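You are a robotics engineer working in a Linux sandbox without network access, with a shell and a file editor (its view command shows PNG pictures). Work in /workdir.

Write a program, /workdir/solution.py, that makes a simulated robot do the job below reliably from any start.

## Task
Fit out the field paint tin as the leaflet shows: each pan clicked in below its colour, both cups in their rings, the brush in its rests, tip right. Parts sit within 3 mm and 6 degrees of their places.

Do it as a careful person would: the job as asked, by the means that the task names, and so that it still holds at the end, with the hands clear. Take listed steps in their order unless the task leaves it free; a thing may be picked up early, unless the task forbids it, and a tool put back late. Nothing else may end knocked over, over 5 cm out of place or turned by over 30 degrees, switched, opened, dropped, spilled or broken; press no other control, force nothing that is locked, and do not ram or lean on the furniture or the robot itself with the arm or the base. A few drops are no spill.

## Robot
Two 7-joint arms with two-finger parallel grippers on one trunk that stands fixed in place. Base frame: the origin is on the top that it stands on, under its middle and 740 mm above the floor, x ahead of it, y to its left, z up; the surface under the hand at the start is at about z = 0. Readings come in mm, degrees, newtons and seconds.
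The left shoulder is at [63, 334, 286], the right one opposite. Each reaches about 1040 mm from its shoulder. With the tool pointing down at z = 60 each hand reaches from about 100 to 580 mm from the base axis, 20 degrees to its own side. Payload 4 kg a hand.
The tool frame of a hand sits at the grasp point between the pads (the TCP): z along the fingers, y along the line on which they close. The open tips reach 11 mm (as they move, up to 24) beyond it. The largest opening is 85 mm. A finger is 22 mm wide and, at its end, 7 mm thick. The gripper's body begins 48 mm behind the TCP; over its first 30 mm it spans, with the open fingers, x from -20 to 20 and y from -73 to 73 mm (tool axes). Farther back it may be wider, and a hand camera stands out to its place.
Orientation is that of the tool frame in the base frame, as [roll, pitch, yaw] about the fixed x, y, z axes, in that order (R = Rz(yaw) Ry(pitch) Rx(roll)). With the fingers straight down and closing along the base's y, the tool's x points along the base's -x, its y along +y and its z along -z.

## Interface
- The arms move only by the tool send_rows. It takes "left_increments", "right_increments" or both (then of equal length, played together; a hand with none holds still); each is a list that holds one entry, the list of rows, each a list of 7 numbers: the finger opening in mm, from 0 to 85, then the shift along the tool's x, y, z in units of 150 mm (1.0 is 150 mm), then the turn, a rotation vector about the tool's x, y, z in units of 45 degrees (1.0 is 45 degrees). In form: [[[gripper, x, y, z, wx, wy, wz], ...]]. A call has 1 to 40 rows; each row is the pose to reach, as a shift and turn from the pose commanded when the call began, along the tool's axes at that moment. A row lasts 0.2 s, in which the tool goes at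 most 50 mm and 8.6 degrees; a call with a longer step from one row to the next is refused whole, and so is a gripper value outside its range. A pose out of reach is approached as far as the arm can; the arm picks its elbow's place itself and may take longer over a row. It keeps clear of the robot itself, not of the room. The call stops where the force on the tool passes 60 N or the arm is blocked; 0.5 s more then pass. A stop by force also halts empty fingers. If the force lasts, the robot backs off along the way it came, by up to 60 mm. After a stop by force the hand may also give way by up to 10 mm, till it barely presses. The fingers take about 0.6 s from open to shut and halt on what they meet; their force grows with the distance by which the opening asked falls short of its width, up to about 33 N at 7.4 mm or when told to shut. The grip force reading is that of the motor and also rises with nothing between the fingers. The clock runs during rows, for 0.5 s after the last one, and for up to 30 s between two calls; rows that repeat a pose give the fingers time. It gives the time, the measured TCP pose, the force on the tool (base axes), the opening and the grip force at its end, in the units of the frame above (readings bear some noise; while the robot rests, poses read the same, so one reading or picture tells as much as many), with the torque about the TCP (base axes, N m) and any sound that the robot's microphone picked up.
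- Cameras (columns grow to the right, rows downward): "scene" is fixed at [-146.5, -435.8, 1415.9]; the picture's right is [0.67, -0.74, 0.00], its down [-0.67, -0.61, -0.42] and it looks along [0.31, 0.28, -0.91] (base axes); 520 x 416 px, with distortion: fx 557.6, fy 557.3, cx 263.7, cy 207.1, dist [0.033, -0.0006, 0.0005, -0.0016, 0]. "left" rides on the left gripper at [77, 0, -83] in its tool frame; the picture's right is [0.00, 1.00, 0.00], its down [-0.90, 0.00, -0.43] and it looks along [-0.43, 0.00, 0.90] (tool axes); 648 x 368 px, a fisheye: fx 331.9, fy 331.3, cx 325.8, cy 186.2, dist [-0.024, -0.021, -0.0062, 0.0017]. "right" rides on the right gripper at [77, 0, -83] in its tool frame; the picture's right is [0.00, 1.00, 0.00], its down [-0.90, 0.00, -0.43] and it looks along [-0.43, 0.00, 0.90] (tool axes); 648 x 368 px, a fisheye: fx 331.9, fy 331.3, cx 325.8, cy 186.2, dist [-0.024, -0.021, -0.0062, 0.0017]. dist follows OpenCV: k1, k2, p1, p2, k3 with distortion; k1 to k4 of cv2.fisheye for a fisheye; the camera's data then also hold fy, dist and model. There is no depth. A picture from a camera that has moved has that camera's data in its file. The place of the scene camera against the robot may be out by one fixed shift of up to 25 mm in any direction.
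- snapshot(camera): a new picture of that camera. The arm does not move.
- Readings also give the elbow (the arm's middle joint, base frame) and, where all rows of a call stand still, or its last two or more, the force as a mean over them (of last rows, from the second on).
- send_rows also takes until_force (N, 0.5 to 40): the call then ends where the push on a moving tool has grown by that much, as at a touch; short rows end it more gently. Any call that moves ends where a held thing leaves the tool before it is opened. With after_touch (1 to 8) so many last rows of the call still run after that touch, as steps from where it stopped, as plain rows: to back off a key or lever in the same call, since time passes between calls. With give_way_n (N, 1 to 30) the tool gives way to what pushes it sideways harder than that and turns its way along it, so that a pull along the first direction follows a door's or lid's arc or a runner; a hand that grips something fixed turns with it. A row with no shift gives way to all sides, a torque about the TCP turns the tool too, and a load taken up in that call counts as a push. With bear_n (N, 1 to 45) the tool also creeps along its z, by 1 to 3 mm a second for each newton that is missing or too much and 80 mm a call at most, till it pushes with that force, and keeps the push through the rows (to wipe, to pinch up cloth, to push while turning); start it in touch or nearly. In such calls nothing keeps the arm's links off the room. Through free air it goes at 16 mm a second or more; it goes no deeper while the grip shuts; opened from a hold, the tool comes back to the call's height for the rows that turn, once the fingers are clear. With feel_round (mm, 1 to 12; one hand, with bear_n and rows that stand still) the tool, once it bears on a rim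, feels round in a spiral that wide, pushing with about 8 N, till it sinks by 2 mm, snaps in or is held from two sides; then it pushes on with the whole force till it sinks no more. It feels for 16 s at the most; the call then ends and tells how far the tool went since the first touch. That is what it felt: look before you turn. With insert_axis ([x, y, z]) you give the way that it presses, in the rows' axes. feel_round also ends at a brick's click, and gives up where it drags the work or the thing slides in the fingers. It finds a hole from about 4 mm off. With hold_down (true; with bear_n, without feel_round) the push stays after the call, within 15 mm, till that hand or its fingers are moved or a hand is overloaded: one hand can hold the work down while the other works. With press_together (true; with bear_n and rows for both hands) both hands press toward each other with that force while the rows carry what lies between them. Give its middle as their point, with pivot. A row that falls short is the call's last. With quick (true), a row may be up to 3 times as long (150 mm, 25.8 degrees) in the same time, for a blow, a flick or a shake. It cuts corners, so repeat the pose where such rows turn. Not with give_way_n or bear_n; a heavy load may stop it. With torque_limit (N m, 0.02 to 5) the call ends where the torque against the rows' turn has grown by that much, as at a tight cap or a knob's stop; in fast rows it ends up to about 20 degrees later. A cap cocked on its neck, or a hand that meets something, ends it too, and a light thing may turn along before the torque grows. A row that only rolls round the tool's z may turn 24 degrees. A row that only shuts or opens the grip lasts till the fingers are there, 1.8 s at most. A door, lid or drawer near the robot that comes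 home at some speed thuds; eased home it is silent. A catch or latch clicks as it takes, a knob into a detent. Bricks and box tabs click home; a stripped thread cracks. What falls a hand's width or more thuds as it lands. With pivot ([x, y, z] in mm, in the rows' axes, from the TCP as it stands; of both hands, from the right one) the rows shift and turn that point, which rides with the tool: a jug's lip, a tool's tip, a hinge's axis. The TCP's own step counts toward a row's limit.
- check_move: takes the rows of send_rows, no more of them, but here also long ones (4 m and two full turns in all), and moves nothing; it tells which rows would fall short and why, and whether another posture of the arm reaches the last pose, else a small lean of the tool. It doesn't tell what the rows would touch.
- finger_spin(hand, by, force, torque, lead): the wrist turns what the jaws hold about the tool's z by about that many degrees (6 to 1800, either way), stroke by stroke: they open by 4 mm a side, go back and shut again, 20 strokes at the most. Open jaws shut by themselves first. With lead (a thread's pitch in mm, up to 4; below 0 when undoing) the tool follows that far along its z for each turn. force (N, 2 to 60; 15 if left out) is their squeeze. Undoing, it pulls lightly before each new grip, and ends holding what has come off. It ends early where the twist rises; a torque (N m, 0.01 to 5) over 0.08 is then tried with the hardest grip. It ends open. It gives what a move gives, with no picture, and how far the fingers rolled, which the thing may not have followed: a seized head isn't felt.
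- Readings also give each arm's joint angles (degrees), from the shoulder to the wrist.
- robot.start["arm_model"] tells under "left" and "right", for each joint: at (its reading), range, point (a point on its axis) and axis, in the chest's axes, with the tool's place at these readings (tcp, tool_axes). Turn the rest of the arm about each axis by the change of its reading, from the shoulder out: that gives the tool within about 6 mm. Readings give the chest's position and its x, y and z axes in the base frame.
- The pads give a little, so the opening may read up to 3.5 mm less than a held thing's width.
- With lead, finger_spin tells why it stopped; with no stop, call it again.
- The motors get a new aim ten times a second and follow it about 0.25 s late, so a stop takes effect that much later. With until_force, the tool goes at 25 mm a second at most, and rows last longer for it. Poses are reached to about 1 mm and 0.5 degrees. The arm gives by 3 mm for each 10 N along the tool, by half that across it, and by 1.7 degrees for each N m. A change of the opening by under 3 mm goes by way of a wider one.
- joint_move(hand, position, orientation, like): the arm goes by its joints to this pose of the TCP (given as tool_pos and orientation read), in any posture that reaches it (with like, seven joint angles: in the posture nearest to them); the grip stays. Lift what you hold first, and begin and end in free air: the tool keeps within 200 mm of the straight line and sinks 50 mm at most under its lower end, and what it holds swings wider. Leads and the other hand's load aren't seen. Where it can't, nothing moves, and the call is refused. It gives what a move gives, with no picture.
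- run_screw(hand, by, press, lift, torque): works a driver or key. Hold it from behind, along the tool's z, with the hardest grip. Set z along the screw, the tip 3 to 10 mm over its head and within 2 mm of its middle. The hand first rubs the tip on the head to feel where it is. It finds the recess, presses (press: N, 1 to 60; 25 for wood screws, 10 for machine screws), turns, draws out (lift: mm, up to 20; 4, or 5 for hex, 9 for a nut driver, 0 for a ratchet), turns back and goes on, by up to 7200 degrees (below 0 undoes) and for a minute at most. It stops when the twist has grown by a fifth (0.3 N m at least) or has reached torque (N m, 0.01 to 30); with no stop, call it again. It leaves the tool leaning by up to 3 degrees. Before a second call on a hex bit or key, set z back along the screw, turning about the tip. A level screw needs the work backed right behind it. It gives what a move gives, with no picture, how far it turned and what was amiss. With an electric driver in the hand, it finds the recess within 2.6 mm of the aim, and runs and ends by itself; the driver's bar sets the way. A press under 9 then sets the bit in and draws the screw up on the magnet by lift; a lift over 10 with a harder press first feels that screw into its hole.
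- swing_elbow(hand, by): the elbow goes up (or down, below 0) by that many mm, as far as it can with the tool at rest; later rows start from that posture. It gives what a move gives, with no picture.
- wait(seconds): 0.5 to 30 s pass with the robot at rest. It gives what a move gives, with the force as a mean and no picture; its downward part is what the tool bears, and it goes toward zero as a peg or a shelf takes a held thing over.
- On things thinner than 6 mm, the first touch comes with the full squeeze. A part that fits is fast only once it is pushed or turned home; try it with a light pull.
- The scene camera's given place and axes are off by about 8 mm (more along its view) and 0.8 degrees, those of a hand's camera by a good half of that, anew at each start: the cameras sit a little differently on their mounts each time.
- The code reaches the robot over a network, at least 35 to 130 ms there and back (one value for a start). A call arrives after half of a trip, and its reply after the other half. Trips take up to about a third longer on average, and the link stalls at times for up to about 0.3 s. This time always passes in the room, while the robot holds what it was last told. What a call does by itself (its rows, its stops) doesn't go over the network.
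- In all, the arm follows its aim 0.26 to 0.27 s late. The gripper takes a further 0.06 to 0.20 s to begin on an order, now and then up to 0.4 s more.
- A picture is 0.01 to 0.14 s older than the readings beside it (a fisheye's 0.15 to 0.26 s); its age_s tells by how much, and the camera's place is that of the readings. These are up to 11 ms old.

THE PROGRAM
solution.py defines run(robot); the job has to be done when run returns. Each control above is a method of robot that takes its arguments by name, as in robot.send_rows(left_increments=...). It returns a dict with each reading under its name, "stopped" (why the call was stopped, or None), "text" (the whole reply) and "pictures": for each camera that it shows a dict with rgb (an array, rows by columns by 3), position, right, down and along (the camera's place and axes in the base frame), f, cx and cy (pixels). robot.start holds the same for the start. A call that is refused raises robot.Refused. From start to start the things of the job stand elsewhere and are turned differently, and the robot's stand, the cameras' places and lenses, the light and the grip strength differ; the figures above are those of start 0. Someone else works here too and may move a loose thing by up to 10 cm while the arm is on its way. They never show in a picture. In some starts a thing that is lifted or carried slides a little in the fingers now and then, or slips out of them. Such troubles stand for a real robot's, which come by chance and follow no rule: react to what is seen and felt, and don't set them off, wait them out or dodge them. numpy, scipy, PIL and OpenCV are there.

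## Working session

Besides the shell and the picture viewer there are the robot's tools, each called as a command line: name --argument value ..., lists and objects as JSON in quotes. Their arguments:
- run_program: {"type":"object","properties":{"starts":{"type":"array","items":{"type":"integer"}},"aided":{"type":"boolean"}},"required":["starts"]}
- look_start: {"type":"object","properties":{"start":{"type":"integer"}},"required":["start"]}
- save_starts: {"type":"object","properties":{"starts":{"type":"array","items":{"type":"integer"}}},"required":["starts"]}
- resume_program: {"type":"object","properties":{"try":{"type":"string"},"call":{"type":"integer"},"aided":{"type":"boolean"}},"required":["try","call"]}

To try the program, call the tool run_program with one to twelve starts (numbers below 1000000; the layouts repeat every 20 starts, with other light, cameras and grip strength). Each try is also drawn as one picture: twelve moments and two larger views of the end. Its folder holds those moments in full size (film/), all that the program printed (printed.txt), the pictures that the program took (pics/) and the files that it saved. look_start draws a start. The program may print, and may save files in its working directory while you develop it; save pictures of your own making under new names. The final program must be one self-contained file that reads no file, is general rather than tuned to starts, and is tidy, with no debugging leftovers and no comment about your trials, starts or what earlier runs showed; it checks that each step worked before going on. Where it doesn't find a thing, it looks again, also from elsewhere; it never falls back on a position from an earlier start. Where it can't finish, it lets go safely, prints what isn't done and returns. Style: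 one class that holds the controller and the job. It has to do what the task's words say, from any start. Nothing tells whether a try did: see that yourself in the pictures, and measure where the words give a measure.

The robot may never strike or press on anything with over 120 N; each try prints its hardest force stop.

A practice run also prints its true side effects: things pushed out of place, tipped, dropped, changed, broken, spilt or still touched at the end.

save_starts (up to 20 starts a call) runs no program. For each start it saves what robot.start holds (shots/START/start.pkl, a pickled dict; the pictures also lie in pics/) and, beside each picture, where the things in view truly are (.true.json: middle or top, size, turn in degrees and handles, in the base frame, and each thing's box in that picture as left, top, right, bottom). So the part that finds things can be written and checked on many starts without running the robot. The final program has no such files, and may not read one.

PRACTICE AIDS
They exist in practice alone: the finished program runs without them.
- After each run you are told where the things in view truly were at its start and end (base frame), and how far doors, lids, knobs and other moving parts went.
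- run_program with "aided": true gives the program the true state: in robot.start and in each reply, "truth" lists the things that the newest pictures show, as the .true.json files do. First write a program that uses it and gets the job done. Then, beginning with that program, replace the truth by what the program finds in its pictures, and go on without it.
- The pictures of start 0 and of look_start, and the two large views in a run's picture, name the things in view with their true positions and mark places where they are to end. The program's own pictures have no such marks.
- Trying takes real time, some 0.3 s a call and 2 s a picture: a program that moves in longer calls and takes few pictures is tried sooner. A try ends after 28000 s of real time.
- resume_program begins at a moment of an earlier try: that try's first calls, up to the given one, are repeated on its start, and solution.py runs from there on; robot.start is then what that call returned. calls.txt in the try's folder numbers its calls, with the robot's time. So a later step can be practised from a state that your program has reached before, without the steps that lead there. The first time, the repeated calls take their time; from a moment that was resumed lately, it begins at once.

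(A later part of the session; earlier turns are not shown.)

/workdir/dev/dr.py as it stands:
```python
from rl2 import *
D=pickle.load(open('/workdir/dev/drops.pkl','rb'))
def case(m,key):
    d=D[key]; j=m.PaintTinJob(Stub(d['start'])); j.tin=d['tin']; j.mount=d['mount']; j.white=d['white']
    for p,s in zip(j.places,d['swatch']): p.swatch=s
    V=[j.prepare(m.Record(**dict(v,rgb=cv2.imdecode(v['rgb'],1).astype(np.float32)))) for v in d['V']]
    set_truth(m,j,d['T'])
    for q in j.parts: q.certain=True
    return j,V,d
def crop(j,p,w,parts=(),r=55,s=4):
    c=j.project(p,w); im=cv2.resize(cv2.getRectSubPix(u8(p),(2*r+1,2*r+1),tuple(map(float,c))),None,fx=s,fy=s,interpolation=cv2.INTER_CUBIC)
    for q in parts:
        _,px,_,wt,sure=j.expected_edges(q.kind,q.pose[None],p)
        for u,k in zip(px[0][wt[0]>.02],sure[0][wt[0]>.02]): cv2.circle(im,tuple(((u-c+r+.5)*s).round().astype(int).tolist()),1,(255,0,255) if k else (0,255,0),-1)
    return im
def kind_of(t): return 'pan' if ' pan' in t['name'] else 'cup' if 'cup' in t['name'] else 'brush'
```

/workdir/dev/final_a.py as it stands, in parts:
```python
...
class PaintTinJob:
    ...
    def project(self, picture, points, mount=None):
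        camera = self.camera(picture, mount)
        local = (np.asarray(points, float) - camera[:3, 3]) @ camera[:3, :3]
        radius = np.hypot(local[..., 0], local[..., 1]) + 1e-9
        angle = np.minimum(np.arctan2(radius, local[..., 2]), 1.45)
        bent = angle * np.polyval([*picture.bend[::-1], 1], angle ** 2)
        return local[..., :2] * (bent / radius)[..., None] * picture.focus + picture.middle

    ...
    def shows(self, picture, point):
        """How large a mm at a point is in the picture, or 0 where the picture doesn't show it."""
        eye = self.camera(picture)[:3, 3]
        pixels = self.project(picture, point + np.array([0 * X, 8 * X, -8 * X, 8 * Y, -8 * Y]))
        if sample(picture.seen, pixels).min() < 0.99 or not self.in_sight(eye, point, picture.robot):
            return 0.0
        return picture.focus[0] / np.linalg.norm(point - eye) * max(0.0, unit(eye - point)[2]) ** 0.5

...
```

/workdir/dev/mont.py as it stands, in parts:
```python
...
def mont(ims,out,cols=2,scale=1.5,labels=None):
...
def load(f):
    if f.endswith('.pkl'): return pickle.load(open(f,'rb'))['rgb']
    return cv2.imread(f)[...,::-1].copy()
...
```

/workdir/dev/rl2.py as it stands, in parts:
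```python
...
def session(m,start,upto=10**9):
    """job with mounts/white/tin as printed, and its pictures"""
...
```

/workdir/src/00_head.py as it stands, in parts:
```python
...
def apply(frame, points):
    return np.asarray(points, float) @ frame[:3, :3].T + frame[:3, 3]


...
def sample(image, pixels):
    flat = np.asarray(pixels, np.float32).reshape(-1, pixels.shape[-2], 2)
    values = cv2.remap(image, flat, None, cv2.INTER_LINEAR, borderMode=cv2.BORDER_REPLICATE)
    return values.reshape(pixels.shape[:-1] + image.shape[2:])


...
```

run_program --starts '[120,121,124,126,129]'

```text
start 120: the program ran to its end; ended at 761 s after 328 calls; force stops 0; side effects: none; picture: runs/013_start120/film.png
truly, at the start (base frame, mm): water cup middle [476.0, 71.0, 35.0], turned 104.0 degrees; water cup middle [460.0, -400.0, 35.0], turned -90.0 degrees; pocket brush middle [349.0, -355.0, 30.0], turned -90.0 degrees; yellow paint pan middle [320.0, 180.0, 25.0], turned -83.0 degrees; orange paint pan middle [142.0, -399.0, 7.0], turned 93.0 degrees; red paint pan middle [276.0, 272.0, 7.0], turned -154.0 degrees; pink paint pan middle [390.0, 180.0, 25.0], turned -98.0 degrees; purple paint pan middle [380.0, -430.0, 25.0], turned -86.0 degrees; blue paint pan middle [400.0, 76.0, 25.0], turned 82.0 degrees; teal paint pan middle [187.0, 109.0, 25.0], turned -128.0 degrees; green paint pan middle [259.0, -504.0, 25.0], turned 168.0 degrees; brown paint pan middle [310.0, 110.0, 25.0], turned -93.0 degrees; field paint tin lid middle [423.0, -130.0, 28.0], turned to -0.0 degrees (shut 180.0, open 0.0); field paint tin middle [305.0, -130.0, 26.0], turned -90.0 degrees; drawing board middle [345.0, -130.0, 15.0], turned -90.0 degrees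; paint tin leaflet middle [630.0, 170.0, 133.0], turned -90.0 degrees
truly, at the end (base frame, mm): water cup middle [304.0, 29.0, 39.0], turned 104.0 degrees; water cup middle [305.0, -289.0, 39.0], turned -89.0 degrees; pocket brush middle [271.0, -140.0, 31.0], turned -180.0 degrees; yellow paint pan middle [320.0, -26.0, 29.0], turned -90.0 degrees; orange paint pan middle [320.0, -52.0, 29.0], turned -90.0 degrees; red paint pan middle [320.0, -78.0, 29.0], turned 90.0 degrees; pink paint pan middle [320.0, -104.0, 29.0], turned -90.0 degrees; purple paint pan middle [320.0, -130.0, 29.0], turned -90.0 degrees; blue paint pan middle [320.0, -156.0, 29.0], turned 90.0 degrees; teal paint pan middle [320.0, -182.0, 29.0], turned -90.0 degrees; green paint pan middle [320.0, -208.0, 29.0], turned -90.0 degrees; brown paint pan middle [320.0, -234.0, 29.0], turned -90.0 degrees; paint tin leaflet middle [630.0, 170.0, 133.0], turned -90.0 degrees; blue painting shirt middle [633.0, -601.0, 38.0]; washing basket middle [627.0, -590.0, 30.0], turned -90.0 degrees
truly, parts that move: field paint tin lid turns from 180 (shut) to 0 (open) degrees: -0 at the start, -0 to -0 on the way, -0 at the end
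 [365. 135.  25.] [-0.  0.  1.] lean 0 cost 2
  confirm [-0.1  0.1  0. ] 0.0 33 0.98
  press [-0.5  0.4 -0.5] True
plan pan 2 194.2 right 0 [ 143. -398.    7.] [-0.  0.  1.] lean 30 cost 41 [ 444. -480.   25.] [0. 0. 1.]
  confirm [-0.3 -0.1  0. ] 0.0 28 0.97
  confirm [ 0.7 -0.4 -0.1] 0.6 30 0.97
plan pan 2 242.0 right None [ 445. -480.   25.] [ 0. -0.  1.] lean 0 cost 5
  confirm [ 0.4  0.5 -0. ] 0.0 31 0.97
  press [ 0.7 -0.7  0.3] True
plan pan 3 268.1 left 0 [277. 272.   7.] [-0.  0.  1.] lean 15 cost 27 [305. 201.  25.] [0. 0. 1.]
  confirm [-0.3  0.1  0. ] 0.2 29 0.97
  confirm [ 0.9  0.6 -0. ] 0.1 32 0.98
plan pan 3 312.1 left None [305. 201.  25.] [-0.  0.  1.] lean 0 cost 8
  confirm [-0.1 -0.3  0. ] 0.3 30 0.94
  press [ 0.5 -1.2  0.4] True
plan pan 4 358.6 left None [390. 180.  25.] [ 0. -0.  1.] lean 0 cost 3
  confirm [-0.2  0.4  0. ] 0.4 33 0.98
  press [ 0.1 -0.5  0.1] True
plan pan 5 382.5 right None [ 381. -430.   25.] [-0. -0.  1.] lean 0 cost 2
  confirm [-0.5 -0.2 -0. ] 0.1 28 0.94
  tin [ 304.01 -130.39    0.37] -0.1 76.2 0.99
  press [ 0.7 -0.5 -0.2] True
plan pan 6 423.0 left None [400.  77.  25.] [-0. -0.  1.] lean 0 cost 3
  confirm [-0.1  0.2 -0. ] 0.1 33 0.98
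  press [-0.2 -0.1 -0.3] True
plan pan 7 463.8 left None [187. 110.  25.] [-0. -0.  1.] lean 0 cost 6
  confirm [0.1 0.  0. ] 0.2 32 0.98
  press [ 0.5  0.  -0.3] True
plan pan 8 489.1 right None [ 260. -503.   25.] [-0.  0.  1.] lean 0 cost 6
  confirm [-0.3  0.3 -0. ] 0.3 31 0.97
  press [-0.2  0.3 -0.3] True
plan pan 9 533.6 left None [310. 111.  25.] [-0.  0.  1.] lean 0 cost 2
  confirm [ 0.   0.1 -0. ] 0.1 32 0.98
  press [ 0.2  0.5 -0.1] True
inspect ('pan 4', 0.89, [0.5, 0.1, -0.0]) ('pan 2', 0.91, [0.6, 0.2, -0.8]) [('pan 9', 0.94, [0.3, 0.0, -0.5])]
plan left cup 594.8 left None [476.  72.  35.] [ 0. -0.  1.] lean 0 cost 2
  confirm [-0.   0.3  0.1] 0.4 27 0.9
  press [0.5 0.  0.3] False
plan right cup 628.8 right None [ 461. -400.   35.] [0. 0. 1.] lean 0 cost 2
  confirm [-0.6  0.  -0. ] 0.7 27 0.9
  press [ 0.  -0.1  3.5] False
  press [ 3.1 -1.5 -1.1] False
inspect ('pan 4', 0.76, [0.3, -0.1, -0.6]) ('right cup', 0.97, [1.2, -1.5, -0.8]) [('right cup', 0.97, [1.2, -1.5, -0.8])]
plan brush 696.6 right None [ 349. -355.   30.] [-0. -0.  1.] lean 0 cost -5
  confirm [ 0.2  0.3 -0.4] 0.1 34 0.79
  press [ 0.2  0.6 -1.2] False
inspect ('pan 4', 0.8, [0.3, -0.1, -0.4]) ('right cup', 0.96, [1.0, -1.4, -0.5]) [('brush', 0.92, [0.7, 0.7, -0.5])]
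The tin is fitted out.

start 121: the program ran to its end; ended at 740 s after 297 calls; force stops 0; side effects: none; picture: runs/013_start121/film.png
truly, at the start (base frame, mm): water cup middle [443.0, -6.0, 35.0], turned -64.0 degrees; water cup middle [460.0, -450.0, 35.0], turned -90.0 degrees; pocket brush middle [349.0, -405.0, 30.0], turned -90.0 degrees; yellow paint pan middle [320.0, 130.0, 25.0], turned -83.0 degrees; orange paint pan middle [272.0, -532.0, 25.0], turned -14.0 degrees; red paint pan middle [249.0, 226.0, 7.0], turned -135.0 degrees; pink paint pan middle [390.0, 130.0, 25.0], turned -98.0 degrees; purple paint pan middle [380.0, -480.0, 25.0], turned -86.0 degrees; blue paint pan middle [389.0, 20.0, 25.0], turned 176.0 degrees; teal paint pan middle [146.0, 103.0, 7.0], turned 57.0 degrees; green paint pan middle [310.0, -480.0, 25.0], turned -82.0 degrees; brown paint pan middle [310.0, 60.0, 25.0], turned -93.0 degrees; field paint tin lid middle [423.0, -180.0, 28.0], turned to -0.0 degrees (shut 180.0, open 0.0); drawing board middle [345.0, -180.0, 15.0], turned -90.0 degrees; field paint tin middle [305.0, -180.0, 26.0], turned -90.0 degrees; paint tin leaflet middle [630.0, 120.0, 133.0], turned -90.0 degrees
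truly, at the end (base frame, mm): water cup middle [304.0, -22.0, 39.0], turned -63.0 degrees; water cup middle [304.0, -340.0, 39.0], turned -90.0 degrees; pocket brush middle [270.0, -191.0, 31.0], turned 179.0 degrees; yellow paint pan middle [320.0, -76.0, 29.0], turned -90.0 degrees; orange paint pan middle [320.0, -102.0, 29.0], turned 89.0 degrees; red paint pan middle [320.0, -128.0, 29.0], turned 90.0 degrees; pink paint pan middle [320.0, -154.0, 29.0], turned -90.0 degrees; purple paint pan middle [320.0, -180.0, 29.0], turned -90.0 degrees; blue paint pan middle [320.0, -206.0, 29.0], turned 90.0 degrees; teal paint pan middle [320.0, -232.0, 29.0], turned 90.0 degrees; green paint pan middle [320.0, -258.0, 29.0], turned -90.0 degrees; brown paint pan middle [320.0, -284.0, 29.0], turned -90.0 degrees; blue painting shirt middle [633.0, -651.0, 38.0]; washing basket middle [627.0, -640.0, 30.0], turned -90.0 degrees; paint tin leaflet middle [630.0, 120.0, 133.0], turned -90.0 degrees; yellow painting shirt middle [622.0, -339.0, 38.0]
truly, parts that move: field paint tin lid turns from 180 (shut) to 0 (open) degrees: -0 at the start, -0 to -0 on the way, -0 at the end
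it pan [249. 227.   7.] [ 0. -0.  1.] 2 33 0.94
  fit pan [389.  21.  25.] [ 0. -0.  1.] 3 54 0.97
  fit pan [310.  61.  26.] [-0.  0.  1.] 2 44 0.98
plan pan 1 114.9 left None [320. 131.  25.] [ 0. -0.  1.] lean 0 cost 1
  confirm [-0.2 -0.2  0. ] 0.2 32 0.98
  press [-0.   0.3  0. ] True
plan pan 2 153.7 right None [ 272. -531.   25.] [-0.  0.  1.] lean 0 cost 6
  confirm [-0.4  0.4 -0.1] 0.2 30 0.93
  press [ 0.2 -0.3 -0.5] True
plan pan 3 199.9 left 0 [249. 227.   7.] [ 0. -0.  1.] lean 15 cost 28 [204.  11.  25.] [0. 0. 1.]
  confirm [ 0.1 -0.2  0. ] 0.0 28 0.97
  confirm [-0.3 -0.  -0. ] 0.2 30 0.98
plan pan 3 260.9 left None [204.  11.  25.] [-0.  0.  1.] lean 0 cost 8
  confirm [0.5 0.3 0. ] 0.3 27 0.9
  press [ 0.3 -0.1  0. ] True
plan pan 4 298.1 left None [390. 131.  26.] [ 0. -0.  1.] lean 0 cost 3
  confirm [-0.2 -0.5  0. ] 0.1 32 0.97
  press [ 0.7 -0.2  0.1] True
plan pan 5 322.9 right None [ 380. -480.   25.] [-0. -0.  1.] lean 0 cost 2
  confirm [-0.2 -0.3 -0. ] 0.2 30 0.96
  press [ 0.8 -0.2 -0.1] True
plan pan 6 363.7 left None [389.  21.  25.] [ 0. -0.  1.] lean 0 cost 5
  confirm [ 0.2 -0.4 -0. ] 0.1 31 0.98
  press [ 1.1 -0.8 -0.2] True
plan pan 7 416.0 left None [146. 104.   8.] [-0.  0.  1.] lean 5 cost 34
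  confirm [-0.4 -0.   0. ] 0.1 29 0.97
  press [ 0.9 -0.5  0.1] True
plan pan 8 446.1 right None [ 311. -480.   25.] [0. 0. 1.] lean 0 cost 3
  confirm [-0.4 -0.3 -0.1] 0.2 28 0.93
  press [ 0.9 -0.3  0.2] True
plan pan 9 486.4 left None [310.  61.  26.] [-0.  0.  1.] lean 0 cost 2
  confirm [-0.2 -0.3 -0. ] 0.3 31 0.98
  press [ 0.7 -0.2  0.3] True
inspect ('pan 4', 0.73, [0.5, 0.0, -1.1]) ('pan 1', 0.85, [0.4, 0.1, -1.1]) [('pan 9', 0.92, [0.4, 0.0, -0.5])]
plan left cup 558.1 left None [442.  -5.  35.] [ 0. -0.  1.] lean 0 cost 2
  confirm [ 0.1 -0.6 -0. ] 0.1 27 0.9
  press [-0.  -0.1 -0.1] False
plan right cup 604.4 right None [ 460. -450.   36.] [ 0. -0.  1.] lean 0 cost 2
  confirm [-0.4 -0.2 -0. ] 0.1 24 0.85
  press [ 0.3 -0.1  3.9] False
  press [ 2.9 -3.2  0.1] False
  tin [ 305.   -179.83    0.43] 0.24 197.0 0.99
inspect ('pan 4', 0.74, [0.6, -0.2, -0.9]) ('right cup', 0.97, [1.2, -2.0, -0.5]) [('right cup', 0.97, [1.2, -2.0, -0.5])]
plan brush 673.9 right None [ 348. -405.   30.] [-0. -0.  1.] lean 0 cost -5
  confirm [ 0.3  0.1 -0.5] 0.3 34 0.77
  press [ 0.2  0.  -1. ] False
inspect ('pan 4', 0.73, [0.4, -0.0, -1.1]) ('right cup', 0.93, [-0.4, -1.9, -0.7]) [('brush', 0.83, [-0.1, 0.6, -0.8])]
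The tin is fitted out.

start 124: the program ran to its end; ended at 798 s after 302 calls; force stops 0; side effects: none; picture: runs/013_start124/film.png
truly, at the start (base frame, mm): water cup middle [460.0, 140.0, 35.0], turned -90.0 degrees; water cup middle [460.0, -400.0, 35.0], turned -90.0 degrees; pocket brush middle [349.0, -355.0, 30.0], turned -90.0 degrees; yellow paint pan middle [268.0, 187.0, 25.0], turned -102.0 degrees; orange paint pan middle [190.0, -504.0, 25.0], turned -171.0 degrees; red paint pan middle [214.0, 239.0, 25.0], turned -52.0 degrees; pink paint pan middle [390.0, 180.0, 25.0], turned -98.0 degrees; purple paint pan middle [380.0, -430.0, 25.0], turned -86.0 degrees; blue paint pan middle [403.0, 52.0, 25.0], turned -157.0 degrees; teal paint pan middle [172.0, 104.0, 18.0], turned -90.0 degrees; green paint pan middle [310.0, -430.0, 25.0], turned -82.0 degrees; brown paint pan middle [310.0, 110.0, 25.0], turned -93.0 degrees; field paint tin lid middle [423.0, -130.0, 28.0], turned to -0.0 degrees (shut 180.0, open 0.0); field paint tin middle [305.0, -130.0, 26.0], turned -90.0 degrees; drawing board middle [345.0, -130.0, 15.0], turned -90.0 degrees; paint tin leaflet middle [630.0, 170.0, 133.0], turned -90.0 degrees
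truly, at the end (base frame, mm): water cup middle [306.0, 30.0, 39.0], turned -86.0 degrees; water cup middle [304.0, -288.0, 39.0], turned -90.0 degrees; pocket brush middle [270.0, -142.0, 31.0], turned 180.0 degrees; orange paint pan middle [321.0, -52.0, 29.0], turned -90.0 degrees; red paint pan middle [321.0, -78.0, 29.0], turned -90.0 degrees; pink paint pan middle [321.0, -104.0, 29.0], turned -90.0 degrees; purple paint pan middle [321.0, -130.0, 29.0], turned -90.0 degrees; blue paint pan middle [321.0, -156.0, 29.0], turned 90.0 degrees; teal paint pan middle [321.0, -182.0, 29.0], turned 90.0 degrees; green paint pan middle [320.0, -208.0, 29.0], turned -90.0 degrees; brown paint pan middle [320.0, -234.0, 29.0], turned -90.0 degrees; paint tin leaflet middle [630.0, 170.0, 133.0], turned -90.0 degrees; blue painting shirt middle [633.0, -601.0, 38.0]; washing basket middle [627.0, -590.0, 30.0], turned -90.0 degrees
truly, parts that move: field paint tin lid turns from 180 (shut) to 0 (open) degrees: -0 at the start, -0 to -0 on the way, -0 at the end
172. 103.  17.] [-0.   0.9  0.5] 3 18 0.78
plan pan 1 116.7 left None [268. 186.  25.] [ 0. -0.  1.] lean 0 cost 3
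  confirm [-0.1  0.4 -0. ] 0.3 31 0.96
  press [-0.   0.7 -0.1] True
plan pan 2 173.3 right None [ 190. -504.   25.] [-0. -0.  1.] lean 15 cost 23
  confirm [ 0.  -0.3 -0.1] 0.2 30 0.97
  press [0.2 0.3 0.1] True
plan pan 3 220.0 left None [215. 238.  25.] [0. 0. 1.] lean 15 cost 19
  confirm [-0.4  0.2  0. ] 0.4 28 0.88
  press [-0.2 -0.5  0.1] True
plan pan 4 266.9 left None [390. 179.  25.] [ 0. -0.  1.] lean 0 cost 3
  confirm [-0.1  0.7 -0. ] 0.4 32 0.98
  press [ 0.  -0.1  0. ] True
plan pan 5 292.2 right None [ 380. -430.   25.] [-0. -0.  1.] lean 0 cost 2
  confirm [-0.  -0.7 -0. ] 0.3 29 0.97
  press [-0.1  0.9  5. ] False
  press [ 0.1 -0.3 -0.2] True
plan pan 6 335.1 left None [403.  51.  25.] [-0. -0.  1.] lean 0 cost 7
  confirm [-0.4 -0.  -0. ] 0.0 31 0.98
  press [0.1 0.8 0.2] True
examine pan [172. 103.  17.] [([172.0, 103.0, 17.0], [-0.0, 0.9, 0.5], 38, 0.83), ([172.0, 103.0, 18.0], [-0.0, 0.9, 0.5], 38, 0.83)]
plan pan 7 410.5 left 0 [172. 103.  17.] [-0.   0.9  0.5] lean 1 cost 40 [204.  60.  25.] [0. 0. 1.]
  confirm [ 0.  -0.1 -0.1] 0.4 24 0.86
  confirm [ 0.2 -0.8  0. ] 0.4 27 0.96
plan pan 7 456.1 left None [204.  59.  25.] [ 0. -0.  1.] lean 0 cost 5
  confirm [-0.1  0.2 -0. ] 0.2 29 0.98
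  press [ 0.4 -0.1  0.1] True
plan pan 8 506.5 right None [ 310. -430.   25.] [-0.  0.  1.] lean 0 cost 3
  confirm [-0.2 -0.3 -0. ] 0.2 21 0.79
  press [ 0.4  0.9 -0. ] True
plan pan 9 547.0 left None [310. 109.  25.] [-0. -0.  1.] lean 0 cost 2
  confirm [0.  0.2 0. ] 0.3 31 0.98
  press [-0.3  0.3  0.3] True
inspect ('pan 4', 0.76, [0.4, 0.1, -0.8]) ('pan 4', 0.76, [0.4, 0.1, -0.8]) [('pan 9', 0.92, [0.2, 0.2, -0.2])]
plan left cup 617.0 left None [460. 139.  35.] [ 0. -0.  1.] lean 0 cost 2
  confirm [-0.   0.5  0.1] 0.3 24 0.86
  press [-0.3  0.2  4. ] False
  press [ 2.3  0.3 -0.1] False
plan right cup 674.6 right None [ 460. -401.   35.] [0. 0. 1.] lean 0 cost 2
  confirm [-0.  -0.2  0. ] 0.2 20 0.8
  press [-0.1  0.6 -0.2] False
inspect ('pan 4', 0.74, [0.4, 0.1, -0.9]) ('left cup', 0.96, [1.2, 0.9, -0.9]) [('right cup', 0.93, [0.2, -0.3, -0.7])]
plan brush 732.8 right None [ 348. -356.   30.] [-0.  0.  1.] lean 0 cost -5
  confirm [ 0.   0.1 -0.2] 0.2 33 0.79
  press [ 0.1  0.3 -0.6] False
inspect ('pan 4', 0.74, [0.5, 0.1, -0.8]) ('brush', 0.91, [-0.2, -0.8, -1.2]) [('brush', 0.91, [-0.2, -0.8, -1.2])]
The tin is fitted out.

start 126: the program ran to its end; ended at 729 s after 304 calls; force stops 0; side effects: none; picture: runs/013_start126/film.png
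truly, at the start (base frame, mm): water cup middle [460.0, 90.0, 35.0], turned -90.0 degrees; water cup middle [460.0, -450.0, 35.0], turned -90.0 degrees; pocket brush middle [349.0, -405.0, 30.0], turned -90.0 degrees; yellow paint pan middle [259.0, 149.0, 25.0], turned 62.0 degrees; orange paint pan middle [196.0, -445.0, 25.0], turned -77.0 degrees; red paint pan middle [193.0, 123.0, 25.0], turned -18.0 degrees; pink paint pan middle [390.0, 130.0, 25.0], turned -98.0 degrees; purple paint pan middle [380.0, -480.0, 25.0], turned -86.0 degrees; blue paint pan middle [380.0, 60.0, 25.0], turned -90.0 degrees; teal paint pan middle [204.0, -18.0, 25.0], turned 32.0 degrees; green paint pan middle [267.0, -568.0, 19.0], turned -13.0 degrees; brown paint pan middle [242.0, 43.0, 25.0], turned -97.0 degrees; paint tin leaflet middle [630.0, 120.0, 133.0], turned -90.0 degrees; field paint tin lid middle [423.0, -180.0, 28.0], turned to -0.0 degrees (shut 180.0, open 0.0); field paint tin middle [305.0, -180.0, 26.0], turned -90.0 degrees; drawing board middle [345.0, -180.0, 15.0], turned -90.0 degrees
truly, at the end (base frame, mm): water cup middle [306.0, -21.0, 39.0], turned -90.0 degrees; water cup middle [304.0, -338.0, 39.0], turned -91.0 degrees; pocket brush middle [271.0, -190.0, 31.0], turned 180.0 degrees; yellow paint pan middle [321.0, -76.0, 29.0], turned 90.0 degrees; orange paint pan middle [321.0, -102.0, 29.0], turned -90.0 degrees; red paint pan middle [321.0, -128.0, 29.0], turned -90.0 degrees; pink paint pan middle [321.0, -154.0, 29.0], turned -90.0 degrees; purple paint pan middle [321.0, -180.0, 29.0], turned -90.0 degrees; blue paint pan middle [321.0, -206.0, 29.0], turned -90.0 degrees; teal paint pan middle [321.0, -232.0, 29.0], turned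 90.0 degrees; green paint pan middle [321.0, -258.0, 29.0], turned -90.0 degrees; brown paint pan middle [321.0, -284.0, 29.0], turned -90.0 degrees; blue painting shirt middle [633.0, -651.0, 38.0]; paint tin leaflet middle [630.0, 120.0, 133.0], turned -90.0 degrees; washing basket middle [627.0, -640.0, 30.0], turned -90.0 degrees; yellow painting shirt middle [621.0, -339.0, 38.0]
truly, parts that move: field paint tin lid turns from 180 (shut) to 0 (open) degrees: -0 at the start, -0 to -0 on the way, -0 at the end
  fit pan [ 268. -568.   19.] [-0.2  0.7  0.6] 2 12 0.73
plan pan 1 113.8 left None [260. 149.  25.] [ 0. -0.  1.] lean 0 cost 5
  confirm [-0.3  0.1  0. ] 0.1 32 0.98
  press [-0.1  0.2 -0.1] True
plan pan 2 166.9 right None [ 197. -445.   25.] [-0.  0.  1.] lean 15 cost 22
  confirm [ 0.4 -0.1 -0.1] 0.1 20 0.77
  press [-0.2 -0.8 -0.1] True
plan pan 3 206.4 left None [193. 123.  25.] [ 0. -0.  1.] lean 0 cost 3
  confirm [0.1 0.1 0.1] 0.2 31 0.96
  press [ 0.  -0.7  0.3] True
plan pan 4 256.2 left None [390. 130.  25.] [0. 0. 1.] lean 0 cost 3
  confirm [-0.1  0.4 -0.1] 0.1 33 0.98
  press [-0.4  0.1 -0. ] True
plan pan 5 280.4 right None [ 380. -480.   25.] [-0. -0.  1.] lean 0 cost 2
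  confirm [ 0.1 -0.5 -0.1] 0.2 23 0.81
  press [-0.1 -0.4 -0.1] True
plan pan 6 320.9 left None [381.  61.  25.] [-0. -0.  1.] lean 0 cost 2
  confirm [-0.1  0.2  0. ] 0.0 32 0.98
  press [-0.2 -0.  -0.1] True
plan pan 7 362.8 left None [205. -17.  25.] [-0. -0.  1.] lean 0 cost 8
  confirm [-0.   0.2  0.1] 0.1 32 0.98
  press [-0.  -0.1 -0.2] True
examine pan [ 268. -568.   19.] [([268.0, -568.0, 18.0], [-0.2, 0.7, 0.6], 38, 0.73), ([268.0, -568.0, 18.0], [-0.2, 0.7, 0.7], 34, 0.7)]
plan pan 8 417.3 right 0 [ 268. -568.   18.] [-0.2  0.7  0.6] lean 50 cost 24 [ 365. -529.   25.] [0. 0. 1.]
  confirm [ 0.3 -0.   0.1] 0.4 31 0.95
  confirm [ 0.2 -0.4 -0.1] 0.5 25 0.86
plan pan 8 453.7 right None [ 365. -529.   25.] [ 0. -0.  1.] lean 0 cost 8
  confirm [ 0.3  0.2 -0. ] 0.3 25 0.86
  press [-0.3 -1.3 -0.3] True
plan pan 9 483.8 left None [243.  44.  25.] [-0.  0.  1.] lean 0 cost 3
  confirm [-0.1  0.  -0. ] 0.1 32 0.98
  press [-0.4  0.   0.3] True
inspect ('pan 4', 0.73, [0.6, -0.1, -0.6]) ('pan 1', 0.84, [0.6, -0.3, -0.4]) [('pan 9', 0.93, [0.5, 0.0, -0.4])]
plan left cup 555.1 left None [460.  91.  35.] [ 0. -0.  1.] lean 0 cost 2
  confirm [0.1 0.3 0.1] 0.1 27 0.9
  press [0.2 0.3 0.1] False
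plan right cup 599.2 right None [ 460. -450.   35.] [ 0. -0.  1.] lean 0 cost 2
  confirm [ 0.2 -0.9 -0. ] 0.7 19 0.76
  press [-0.8 -1.   3.1] False
  press [-0.9  0.1 -0.5] False
inspect ('pan 4', 0.74, [0.6, -0.2, -0.4]) ('left cup', 0.95, [1.6, -0.3, -0.1]) [('right cup', 0.93, [0.6, 0.4, -0.6])]
plan brush 670.9 right None [ 349. -405.   30.] [0. 0. 1.] lean 0 cost -5
  confirm [ 0.3 -0.1  0.1] 0.2 33 0.81
  press [ 0.1 -0.6  0.1] False
inspect ('right cup', 0.88, [0.5, 0.2, -0.5]) ('left cup', 0.97, [1.2, -0.0, -0.2]) [('brush', 0.92, [0.4, 0.8, -0.3])]
The tin is fitted out.

start 129: the program ran to its end; ended at 742 s after 297 calls; force stops 0; side effects: none; picture: runs/013_start129/film.png
truly, at the start (base frame, mm): water cup middle [411.0, 1.0, 35.0], turned -171.0 degrees; water cup middle [410.0, -450.0, 35.0], turned -90.0 degrees; pocket brush middle [299.0, -405.0, 30.0], turned -90.0 degrees; yellow paint pan middle [270.0, 130.0, 25.0], turned -83.0 degrees; orange paint pan middle [181.0, -447.0, 25.0], turned 33.0 degrees; red paint pan middle [182.0, 185.0, 25.0], turned 88.0 degrees; pink paint pan middle [340.0, 130.0, 25.0], turned -98.0 degrees; purple paint pan middle [330.0, -480.0, 25.0], turned -86.0 degrees; blue paint pan middle [330.0, 60.0, 25.0], turned -90.0 degrees; teal paint pan middle [104.0, 82.0, 7.0], turned 6.0 degrees; green paint pan middle [260.0, -480.0, 25.0], turned -82.0 degrees; brown paint pan middle [213.0, 78.0, 25.0], turned -41.0 degrees; paint tin leaflet middle [579.0, 123.0, 133.0], turned -89.0 degrees; field paint tin lid middle [373.0, -180.0, 28.0], turned to -0.0 degrees (shut 180.0, open 0.0); drawing board middle [295.0, -180.0, 15.0], turned -90.0 degrees; field paint tin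 middle [255.0, -180.0, 26.0], turned -90.0 degrees
truly, at the end (base frame, mm): water cup middle [254.0, -21.0, 39.0], turned -172.0 degrees; water cup middle [254.0, -340.0, 39.0], turned 1.0 degrees; pocket brush middle [220.0, -193.0, 31.0], turned 180.0 degrees; yellow paint pan middle [270.0, -77.0, 29.0], turned -90.0 degrees; orange paint pan middle [270.0, -103.0, 29.0], turned 90.0 degrees; red paint pan middle [270.0, -129.0, 29.0], turned 90.0 degrees; pink paint pan middle [270.0, -155.0, 29.0], turned -90.0 degrees; purple paint pan middle [270.0, -181.0, 29.0], turned -90.0 degrees; blue paint pan middle [270.0, -207.0, 29.0], turned -90.0 degrees; teal paint pan middle [270.0, -233.0, 29.0], turned -90.0 degrees; green paint pan middle [270.0, -259.0, 29.0], turned 90.0 degrees; brown paint pan middle [270.0, -285.0, 29.0], turned -90.0 degrees; blue painting shirt middle [583.0, -651.0, 38.0]; washing basket middle [577.0, -640.0, 30.0], turned -90.0 degrees; paint tin leaflet middle [579.0, 123.0, 133.0], turned -89.0 degrees; yellow painting shirt middle [572.0, -339.0, 38.0]
truly, parts that move: field paint tin lid turns from 180 (shut) to 0 (open) degrees: -0 at the start, -0 to -0 on the way, -0 at the end
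fit pan [340. 130.  26.] [ 0. -0.  1.] 2 39 0.98
  fit pan [182. 185.  26.] [0. 0. 1.] 3 58 0.96
  fit pan [270. 130.  25.] [0. 0. 1.] 2 45 0.97
  fit pan [213.  78.  26.] [-0.  0.  1.] 3 64 0.98
plan pan 1 104.4 left None [270. 130.  25.] [0. 0. 1.] lean 0 cost 1
  confirm [-0.1  0.  -0. ] 0.2 31 0.98
  press [-0.3 -0.3 -0.1] True
plan pan 2 144.6 right 0 [ 181. -447.   25.] [0. 0. 1.] lean 15 cost 29 [ 394. -530.   26.] [0. 0. 1.]
  confirm [ 0.3 -0.   0.1] 0.2 24 0.9
  confirm [-0.3 -0.7 -0.1] 0.6 23 0.88
plan pan 2 183.2 right None [ 394. -531.   26.] [ 0. -0.  1.] lean 0 cost 8
  confirm [ 0.   0.8 -0.1] 0.1 31 0.97
  press [ 0.5 -0.4  0.1] True
plan pan 3 230.8 left None [182. 185.  26.] [0. 0. 1.] lean 15 cost 21
  confirm [-0.1  0.  -0. ] 0.1 32 0.98
  press [ 0.4 -0.5  0. ] True
plan pan 4 276.9 left None [340. 130.  26.] [ 0. -0.  1.] lean 0 cost 3
  confirm [ 0.   0.1 -0. ] 0.0 32 0.98
  press [-0.  -0.2  0.4] True
plan pan 5 302.1 right None [ 330. -480.   25.] [-0. -0.  1.] lean 0 cost 2
  confirm [ 0.3 -0.3  0. ] 0.2 29 0.98
  press [ 0.2 -0.3 -0.2] True
plan pan 6 342.6 left None [330.  60.  26.] [-0. -0.  1.] lean 0 cost 2
  confirm [-0.1 -0.2 -0. ] 0.1 31 0.98
  press [ 0.8 -0.1  0.3] True
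plan pan 7 384.0 left None [104.  82.   8.] [-0. -0.  1.] lean 0 cost 6
  confirm [-0.3 -0.  -0. ] 0.3 29 0.97
  press [ 0.8 -0.1  0.1] True
plan pan 8 435.5 right None [ 260. -480.   25.] [-0. -0.  1.] lean 10 cost 16
  confirm [ 0.4 -0.1  0. ] 0.2 29 0.96
  press [0.8 0.3 0.1] True
plan pan 9 475.9 left None [213.  78.  26.] [-0.  0.  1.] lean 0 cost 1
  confirm [-0.2  0.1 -0. ] 0.1 30 0.96
  press [ 0.8 -0.3  0. ] True
inspect ('pan 4', 0.75, [0.1, -0.0, -0.9]) ('pan 6', 0.87, [0.2, -0.3, -1.1]) [('pan 9', 0.93, [0.1, -0.3, -1.0])]
plan left cup 550.3 left None [411.   2.  36.] [0. 0. 1.] lean 0 cost 2
  confirm [ 0.2 -0.6 -0.1] 0.8 22 0.84
  press [0.2 0.2 0.1] False
plan right cup 609.0 right None [ 410. -450.   36.] [0. 0. 1.] lean 10 cost 15
  confirm [ 0.1 -0.5  0.1] 0.2 28 0.94
  press [ 0.9 -0.6  3.9] False
  press [ 0.8 -3.3 -0.1] False
inspect ('pan 4', 0.73, [0.3, -0.1, -1.1]) ('right cup', 0.96, [-0.1, -2.1, -1.0]) [('right cup', 0.96, [-0.1, -2.1, -1.0])]
plan brush 670.8 right None [ 298. -405.   31.] [ 0. -0.  1.] lean 10 cost 8
  confirm [-0.  -0.1  0.1] 0.1 35 0.81
  press [ 0.2 -0.  -0.1] False
inspect ('pan 4', 0.79, [0.3, 0.0, -0.5]) ('right cup', 0.95, [0.1, -1.9, -0.7]) [('brush', 0.89, [-0.1, -0.9, -0.4])]
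The tin is fitted out.
```

View /workdir/runs/013_start124/film.png

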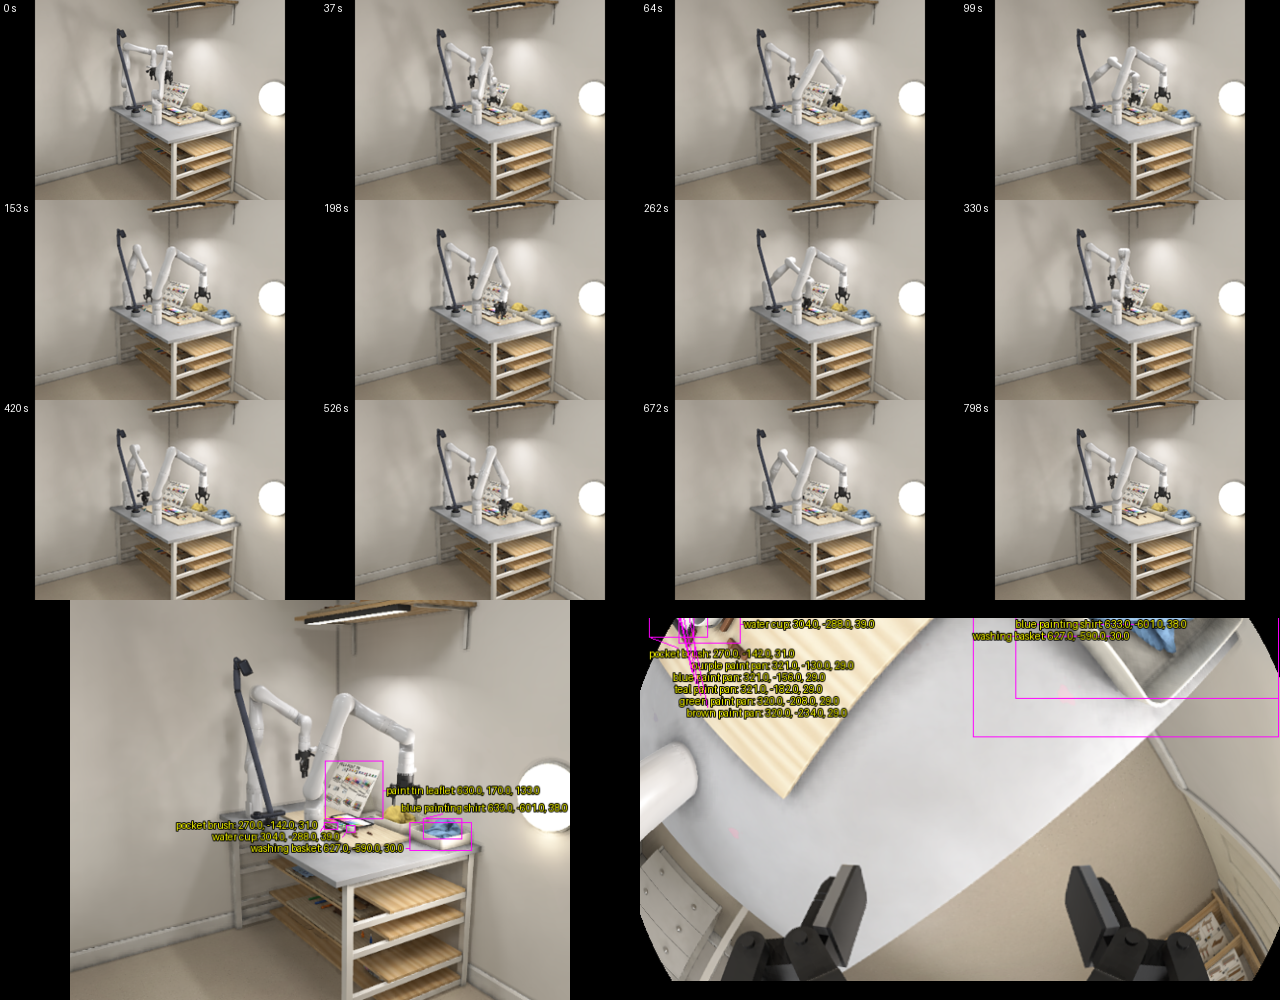

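```bash
cd /workdir; ls runs/013_start124 runs/013_start124/film; cat dev/t_cup.py; python3 -c "
import json;print(json.dumps(json.load(open('shots/0/pics/000_scene.true.json')))[:3000])" 2>/dev/null || ls shots/0 shots/0/pics
```

```text
runs/013_start124:
calls.txt
film
film.png
log.pkl
pics
printed.txt
solution.py

runs/013_start124/film:
00_0s.png
01_37s.png
02_64s.png
03_99s.png
04_153s.png
05_198s.png
06_262s.png
07_330s.png
08_420s.png
09_526s.png
10_672s.png
11_798s.png
from rl import *
import sys
for run in sys.argv[1:]:
    L=read('/workdir/runs/'+run); print('==',run); on=0
    for k,(n,a,r) in enumerate(L):
        if not isinstance(r,dict) or 'left_tool_pos' not in r: continue
        for h in ('left','right'):
            p=np.array(r[h+'_tool_pos'])
            cups=[t for t in r.get('truth') or [] if 'cup' in t['name'] and np.linalg.norm(np.array(t['centre'])[:2]-p[:2])<15]
            if cups and p[2]<85 and cups[0]['centre'][0]<330 and n=='send_rows':
                rows=a.get(h+'_increments')
                print(k,h[0],len(rows[0]),{x:y for x,y in a.items() if 'incr' not in x},p,'F',r[h+'_force'],'op',r[h+'_opening'],'cup',cups[0]['centre'],cups[0]['tilt'],(r['stopped'] or '')[:200])
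{"time_s": 0.0, "things": [{"name": "water cup", "centre": [476.0, 71.0, 35.0], "size": [40.0, 40.0, 34.0], "yaw": 104.0, "tilt": 0, "foot_top_z": [18.0, 52.0], "box": [269, 148, 283, 166]}, {"name": "water cup", "centre": [460.0, -400.0, 35.0], "size": [40.0, 40.0, 34.0], "yaw": -90.0, "tilt": 0, "foot_top_z": [18.0, 52.0], "box": [398, 259, 417, 278]}, {"name": "pocket brush", "centre": [349.0, -355.0, 30.0], "size": [12.0, 12.0, 153.0], "yaw": -90.0, "tilt": 90, "foot_top_z": [24.0, 36.0], "box": [346, 268, 384, 311]}, {"name": "yellow paint pan", "centre": [320.0, 180.0, 25.0], "size": [22.0, 36.0, 14.0], "yaw": -83.0, "tilt": 0, "foot_top_z": [18.0, 32.0], "box": [203, 164, 217, 179]}, {"name": "orange paint pan", "centre": [142.0, -399.0, 7.0], "size": [22.0, 36.0, 14.0], "yaw": 93.0, "tilt": 0, "foot_top_z": [0.0, 14.0], "box": [318, 354, 334, 372]}, {"name": "red paint pan", "centre": [276.0, 272.0, 7.0], "size": [22.0, 36.0, 14.0], "yaw": -154.0, "tilt": 0, "foot_top_z": [0.0, 14.0], "box": [169, 160, 185, 171]}, {"name": "pink paint pan", "centre": [390.0, 180.0, 25.0], "size": [22.0, 36.0, 14.0], "yaw": -98.0, "tilt": 0, "foot_top_z": [18.0, 32.0], "box": [220, 149, 234, 162]}, {"name": "purple paint pan", "centre": [380.0, -430.0, 25.0], "size": [22.0, 36.0, 14.0], "yaw": -86.0, "tilt": 0, "foot_top_z": [18.0, 32.0], "box": [389, 291, 404, 308]}, {"name": "blue paint pan", "centre": [400.0, 76.0, 25.0], "size": [22.0, 36.0, 14.0], "yaw": 82.0, "tilt": 0, "foot_top_z": [18.0, 32.0], "box": [249, 168, 264, 182]}, {"name": "teal paint pan", "centre": [187.0, 109.0, 25.0], "size": [22.0, 36.0, 14.0], "yaw": -128.0, "tilt": 0, "foot_top_z": [18.0, 32.0], "box": [186, 214, 201, 224]}, {"name": "green paint pan", "centre": [259.0, -504.0, 25.0], "size": [22.0, 36.0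, 14.0], "yaw": 168.0, "tilt": 0, "foot_top_z": [18.0, 32.0], "box": [382, 346, 400, 365]}, {"name": "brown paint pan", "centre": [310.0, 110.0, 25.0], "size": [22.0, 36.0, 14.0], "yaw": -93.0, "tilt": 0, "foot_top_z": [18.0, 32.0], "box": [217, 182, 233, 196]}, {"name": "field paint tin lid", "centre": [423.0, -130.0, 28.0], "handles": [[483.0, -130.0, 31.0]], "moves": "turns", "axis": [0.0, -1.0, 0.0], "pivot": [364.0, -130.0, 33.0], "now": -0.0, "shut_open": [180.0, 0.0], "box": [269, 173, 348, 249]}, {"name": "drawing board", "centre": [345.0, -130.0, 15.0], "size": [760.0, 330.0, 29.0], "yaw": -90.0, "tilt": 0, "foot_top_z": [0.0, 29.0], "box": [157, 118, 451, 383]}, {"name": "field paint tin", "centre": [305.0, -130.0, 26.0], "size": [365.0, 116.0, 16.0], "yaw": -90.0, "tilt": 0, "foot_top_z": [18.0, 34.0], "box": [236, 200, 327, 280]}, {"name": "yellow painting shirt", "centre": [621.0, -289.0, 38.0], "corners": [[530.0, -264.0, 56.0], [647.0, -403.0, 10.0], [722.0, -285.0, 6.0], [647.0, -198.0, 22.0]], "top_z": 118.0, "box": [387, 175, 449, 230]}]}
```

```bash
cd /workdir/dev; cat > t_ring.py <<'E'
from dr import *
from scipy.optimize import least_squares
m=load(); m.trace=lambda *a:None
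ims=[];lab=[]
for run in sys.argv[1:]:
    j,P=session(m,'/workdir/runs/'+run)
    for side in (1,-1):
        c=np.array([0,side*158.3,26.]); w=m.apply(j.tin,c)
        V=sorted([p for p in P if p.time<110 and j.shows(p,w)>0],key=lambda p:-j.shows(p,w))[:2]
        for p in V:
            x,y=np.mgrid[32:-32:-.2,32:-32:-.2]
            im=m.sample(p.rgb,j.project(p,m.apply(j.tin,c+np.stack([x,y,0*x],-1)))).clip(0,255).astype(np.uint8).copy()
            for r in (20,24): 
                for a in range(0,360,15): cv2.circle(im,(int(160+5*r*np.cos(np.radians(a))),int(160+5*r*np.sin(np.radians(a)))),1,(255,0,255),-1)
            ims.append(im); lab.append(f'{run[-3:]} {side} {p.hand} {j.shows(p,w):.1f}')
    if '124' in run: last=[u8(p) for p in P[-2:]]
mont(ims,'/workdir/view/a.png',4,1.0,lab); mont(last,'/workdir/view/b.png',2,1.3,['',''])
E
python3 t_ring.py 013_start124 013_start126 013_start121
```

```text
(no output)
```

View /workdir/view/a.png

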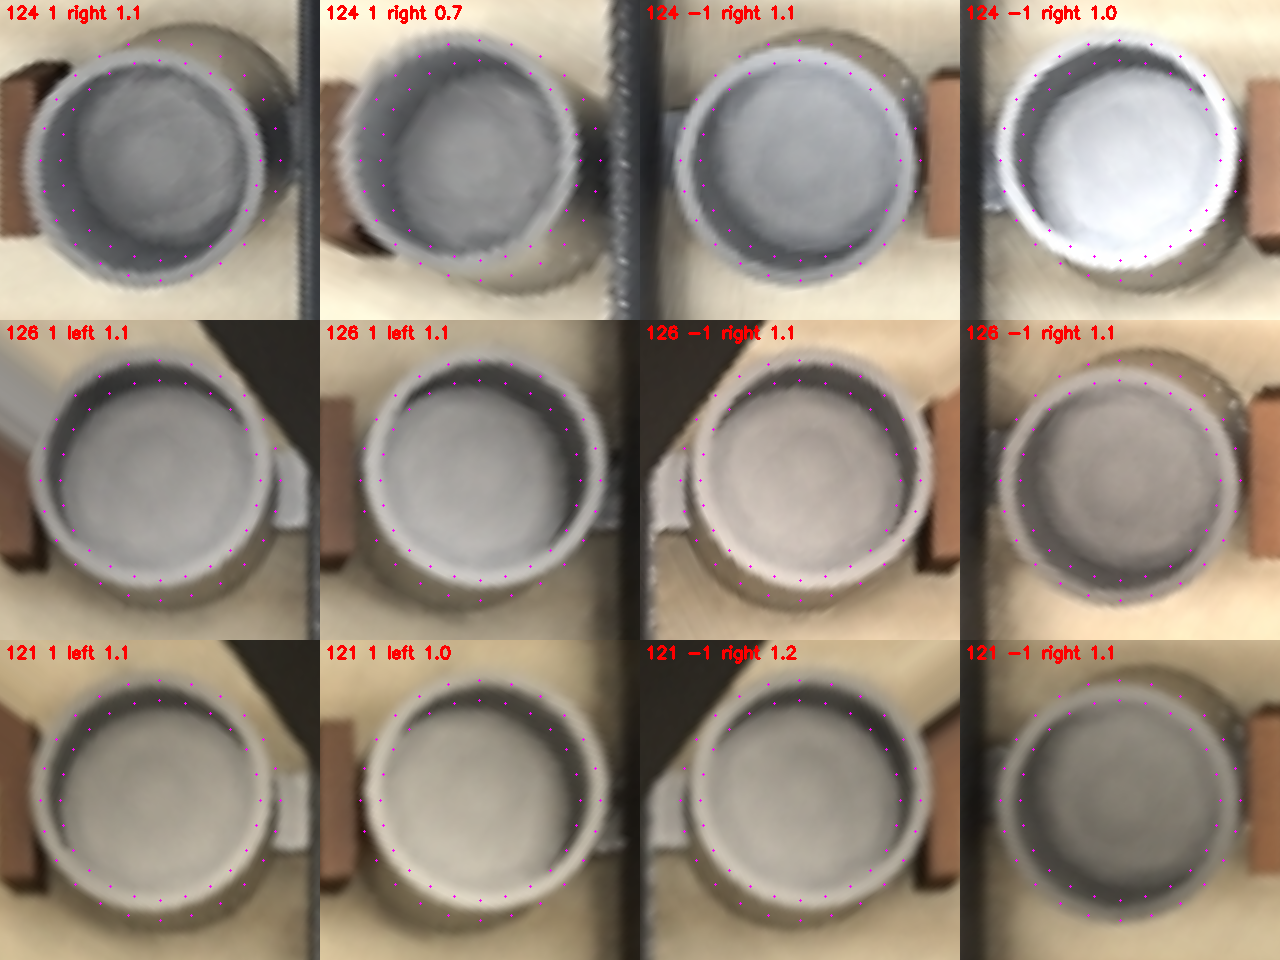

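View /workdir/view/b.png

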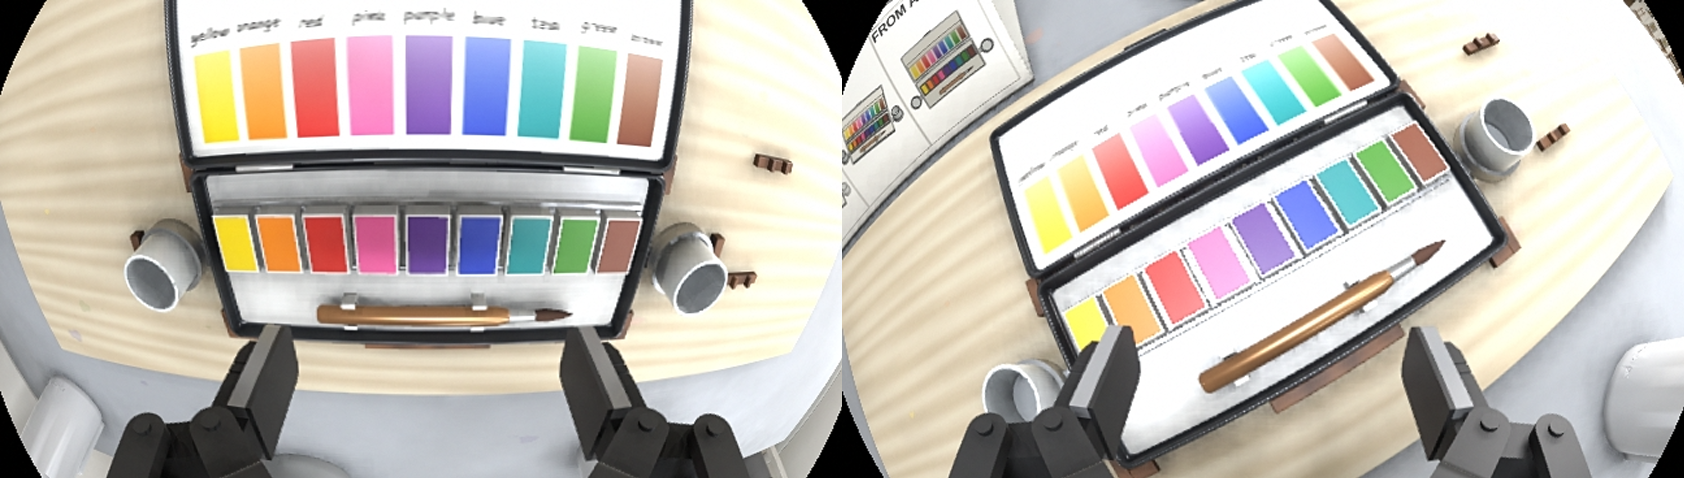

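```bash
cd /workdir/dev; cat > t_ring2.py <<'E'
from dr import *
from scipy.optimize import minimize
m=load(); m.trace=lambda *a:None
A=np.radians(np.arange(0,360,6)); U=np.stack([np.cos(A),np.sin(A),0*A],1)
for run in sys.argv[1:]:
    j,P=session(m,'/workdir/runs/'+run)
    for side in (1,-1):
        c=np.array([0,side*158.3,30.]); w=m.apply(j.tin,c)
        V=[p for p in P if p.time<300 and j.shows(p,w)>0.9]
        def score(v):
            s=0
            for p in V:
                px=[j.project(p,m.apply(j.tin,c+v[:3]+U*(v[3]+d))) for d in (-1.0,0.9)]
                ok=m.sample(p.seen,px[0])>.99
                s+=np.tanh((m.sample(p.whiteness,px[1])-m.sample(p.whiteness,px[0]))/.3)[ok].sum()
            return -s
        r=min((minimize(score,[0,0,z,21],method='Nelder-Mead',options=dict(initial_simplex=np.array([0,0,z,21])+np.vstack([np.zeros(4),np.eye(4)]),xatol=.02)) for z in (0,3)),key=lambda r:r.fun)
        print(run,side,len(V),(c+r.x[:3]).round(2),round(r.x[3],2),round(r.fun/len(V),1))
E
python3 t_ring2.py 013_start120 013_start124 013_start126 013_start121 013_start129 010_start107 010_start108
```

```text
013_start120 1 6 [ -0.2  158.91  29.22] 20.48 -34.4
013_start120 -1 4 [   0.71 -159.08   29.25] 20.54 -31.5
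013_start124 1 6 [  0.2  159.01  29.52] 20.47 -30.3
013_start124 -1 3 [   0.5  -159.16   29.71] 20.43 -33.3
013_start126 1 6 [  0.46 158.94  29.45] 20.5 -29.7
013_start126 -1 3 [   0.34 -159.58   29.51] 20.54 -35.3
013_start121 1 6 [  0.17 158.76  29.24] 20.45 -28.2
013_start121 -1 4 [   0.7  -159.16   29.24] 20.38 -30.0
013_start129 1 6 [  0.05 158.77  29.64] 20.51 -30.1
013_start129 -1 4 [   0.62 -159.03   29.52] 20.53 -32.7
010_start107 1 5 [  0.51 158.93  29.73] 20.49 -34.2
010_start107 -1 3 [   0.76 -159.27   29.52] 20.42 -30.8
010_start108 1 5 [  0.31 158.68  29.34] 20.54 -35.4
010_start108 -1 5 [   0.01 -159.17   29.47] 20.48 -29.7
```

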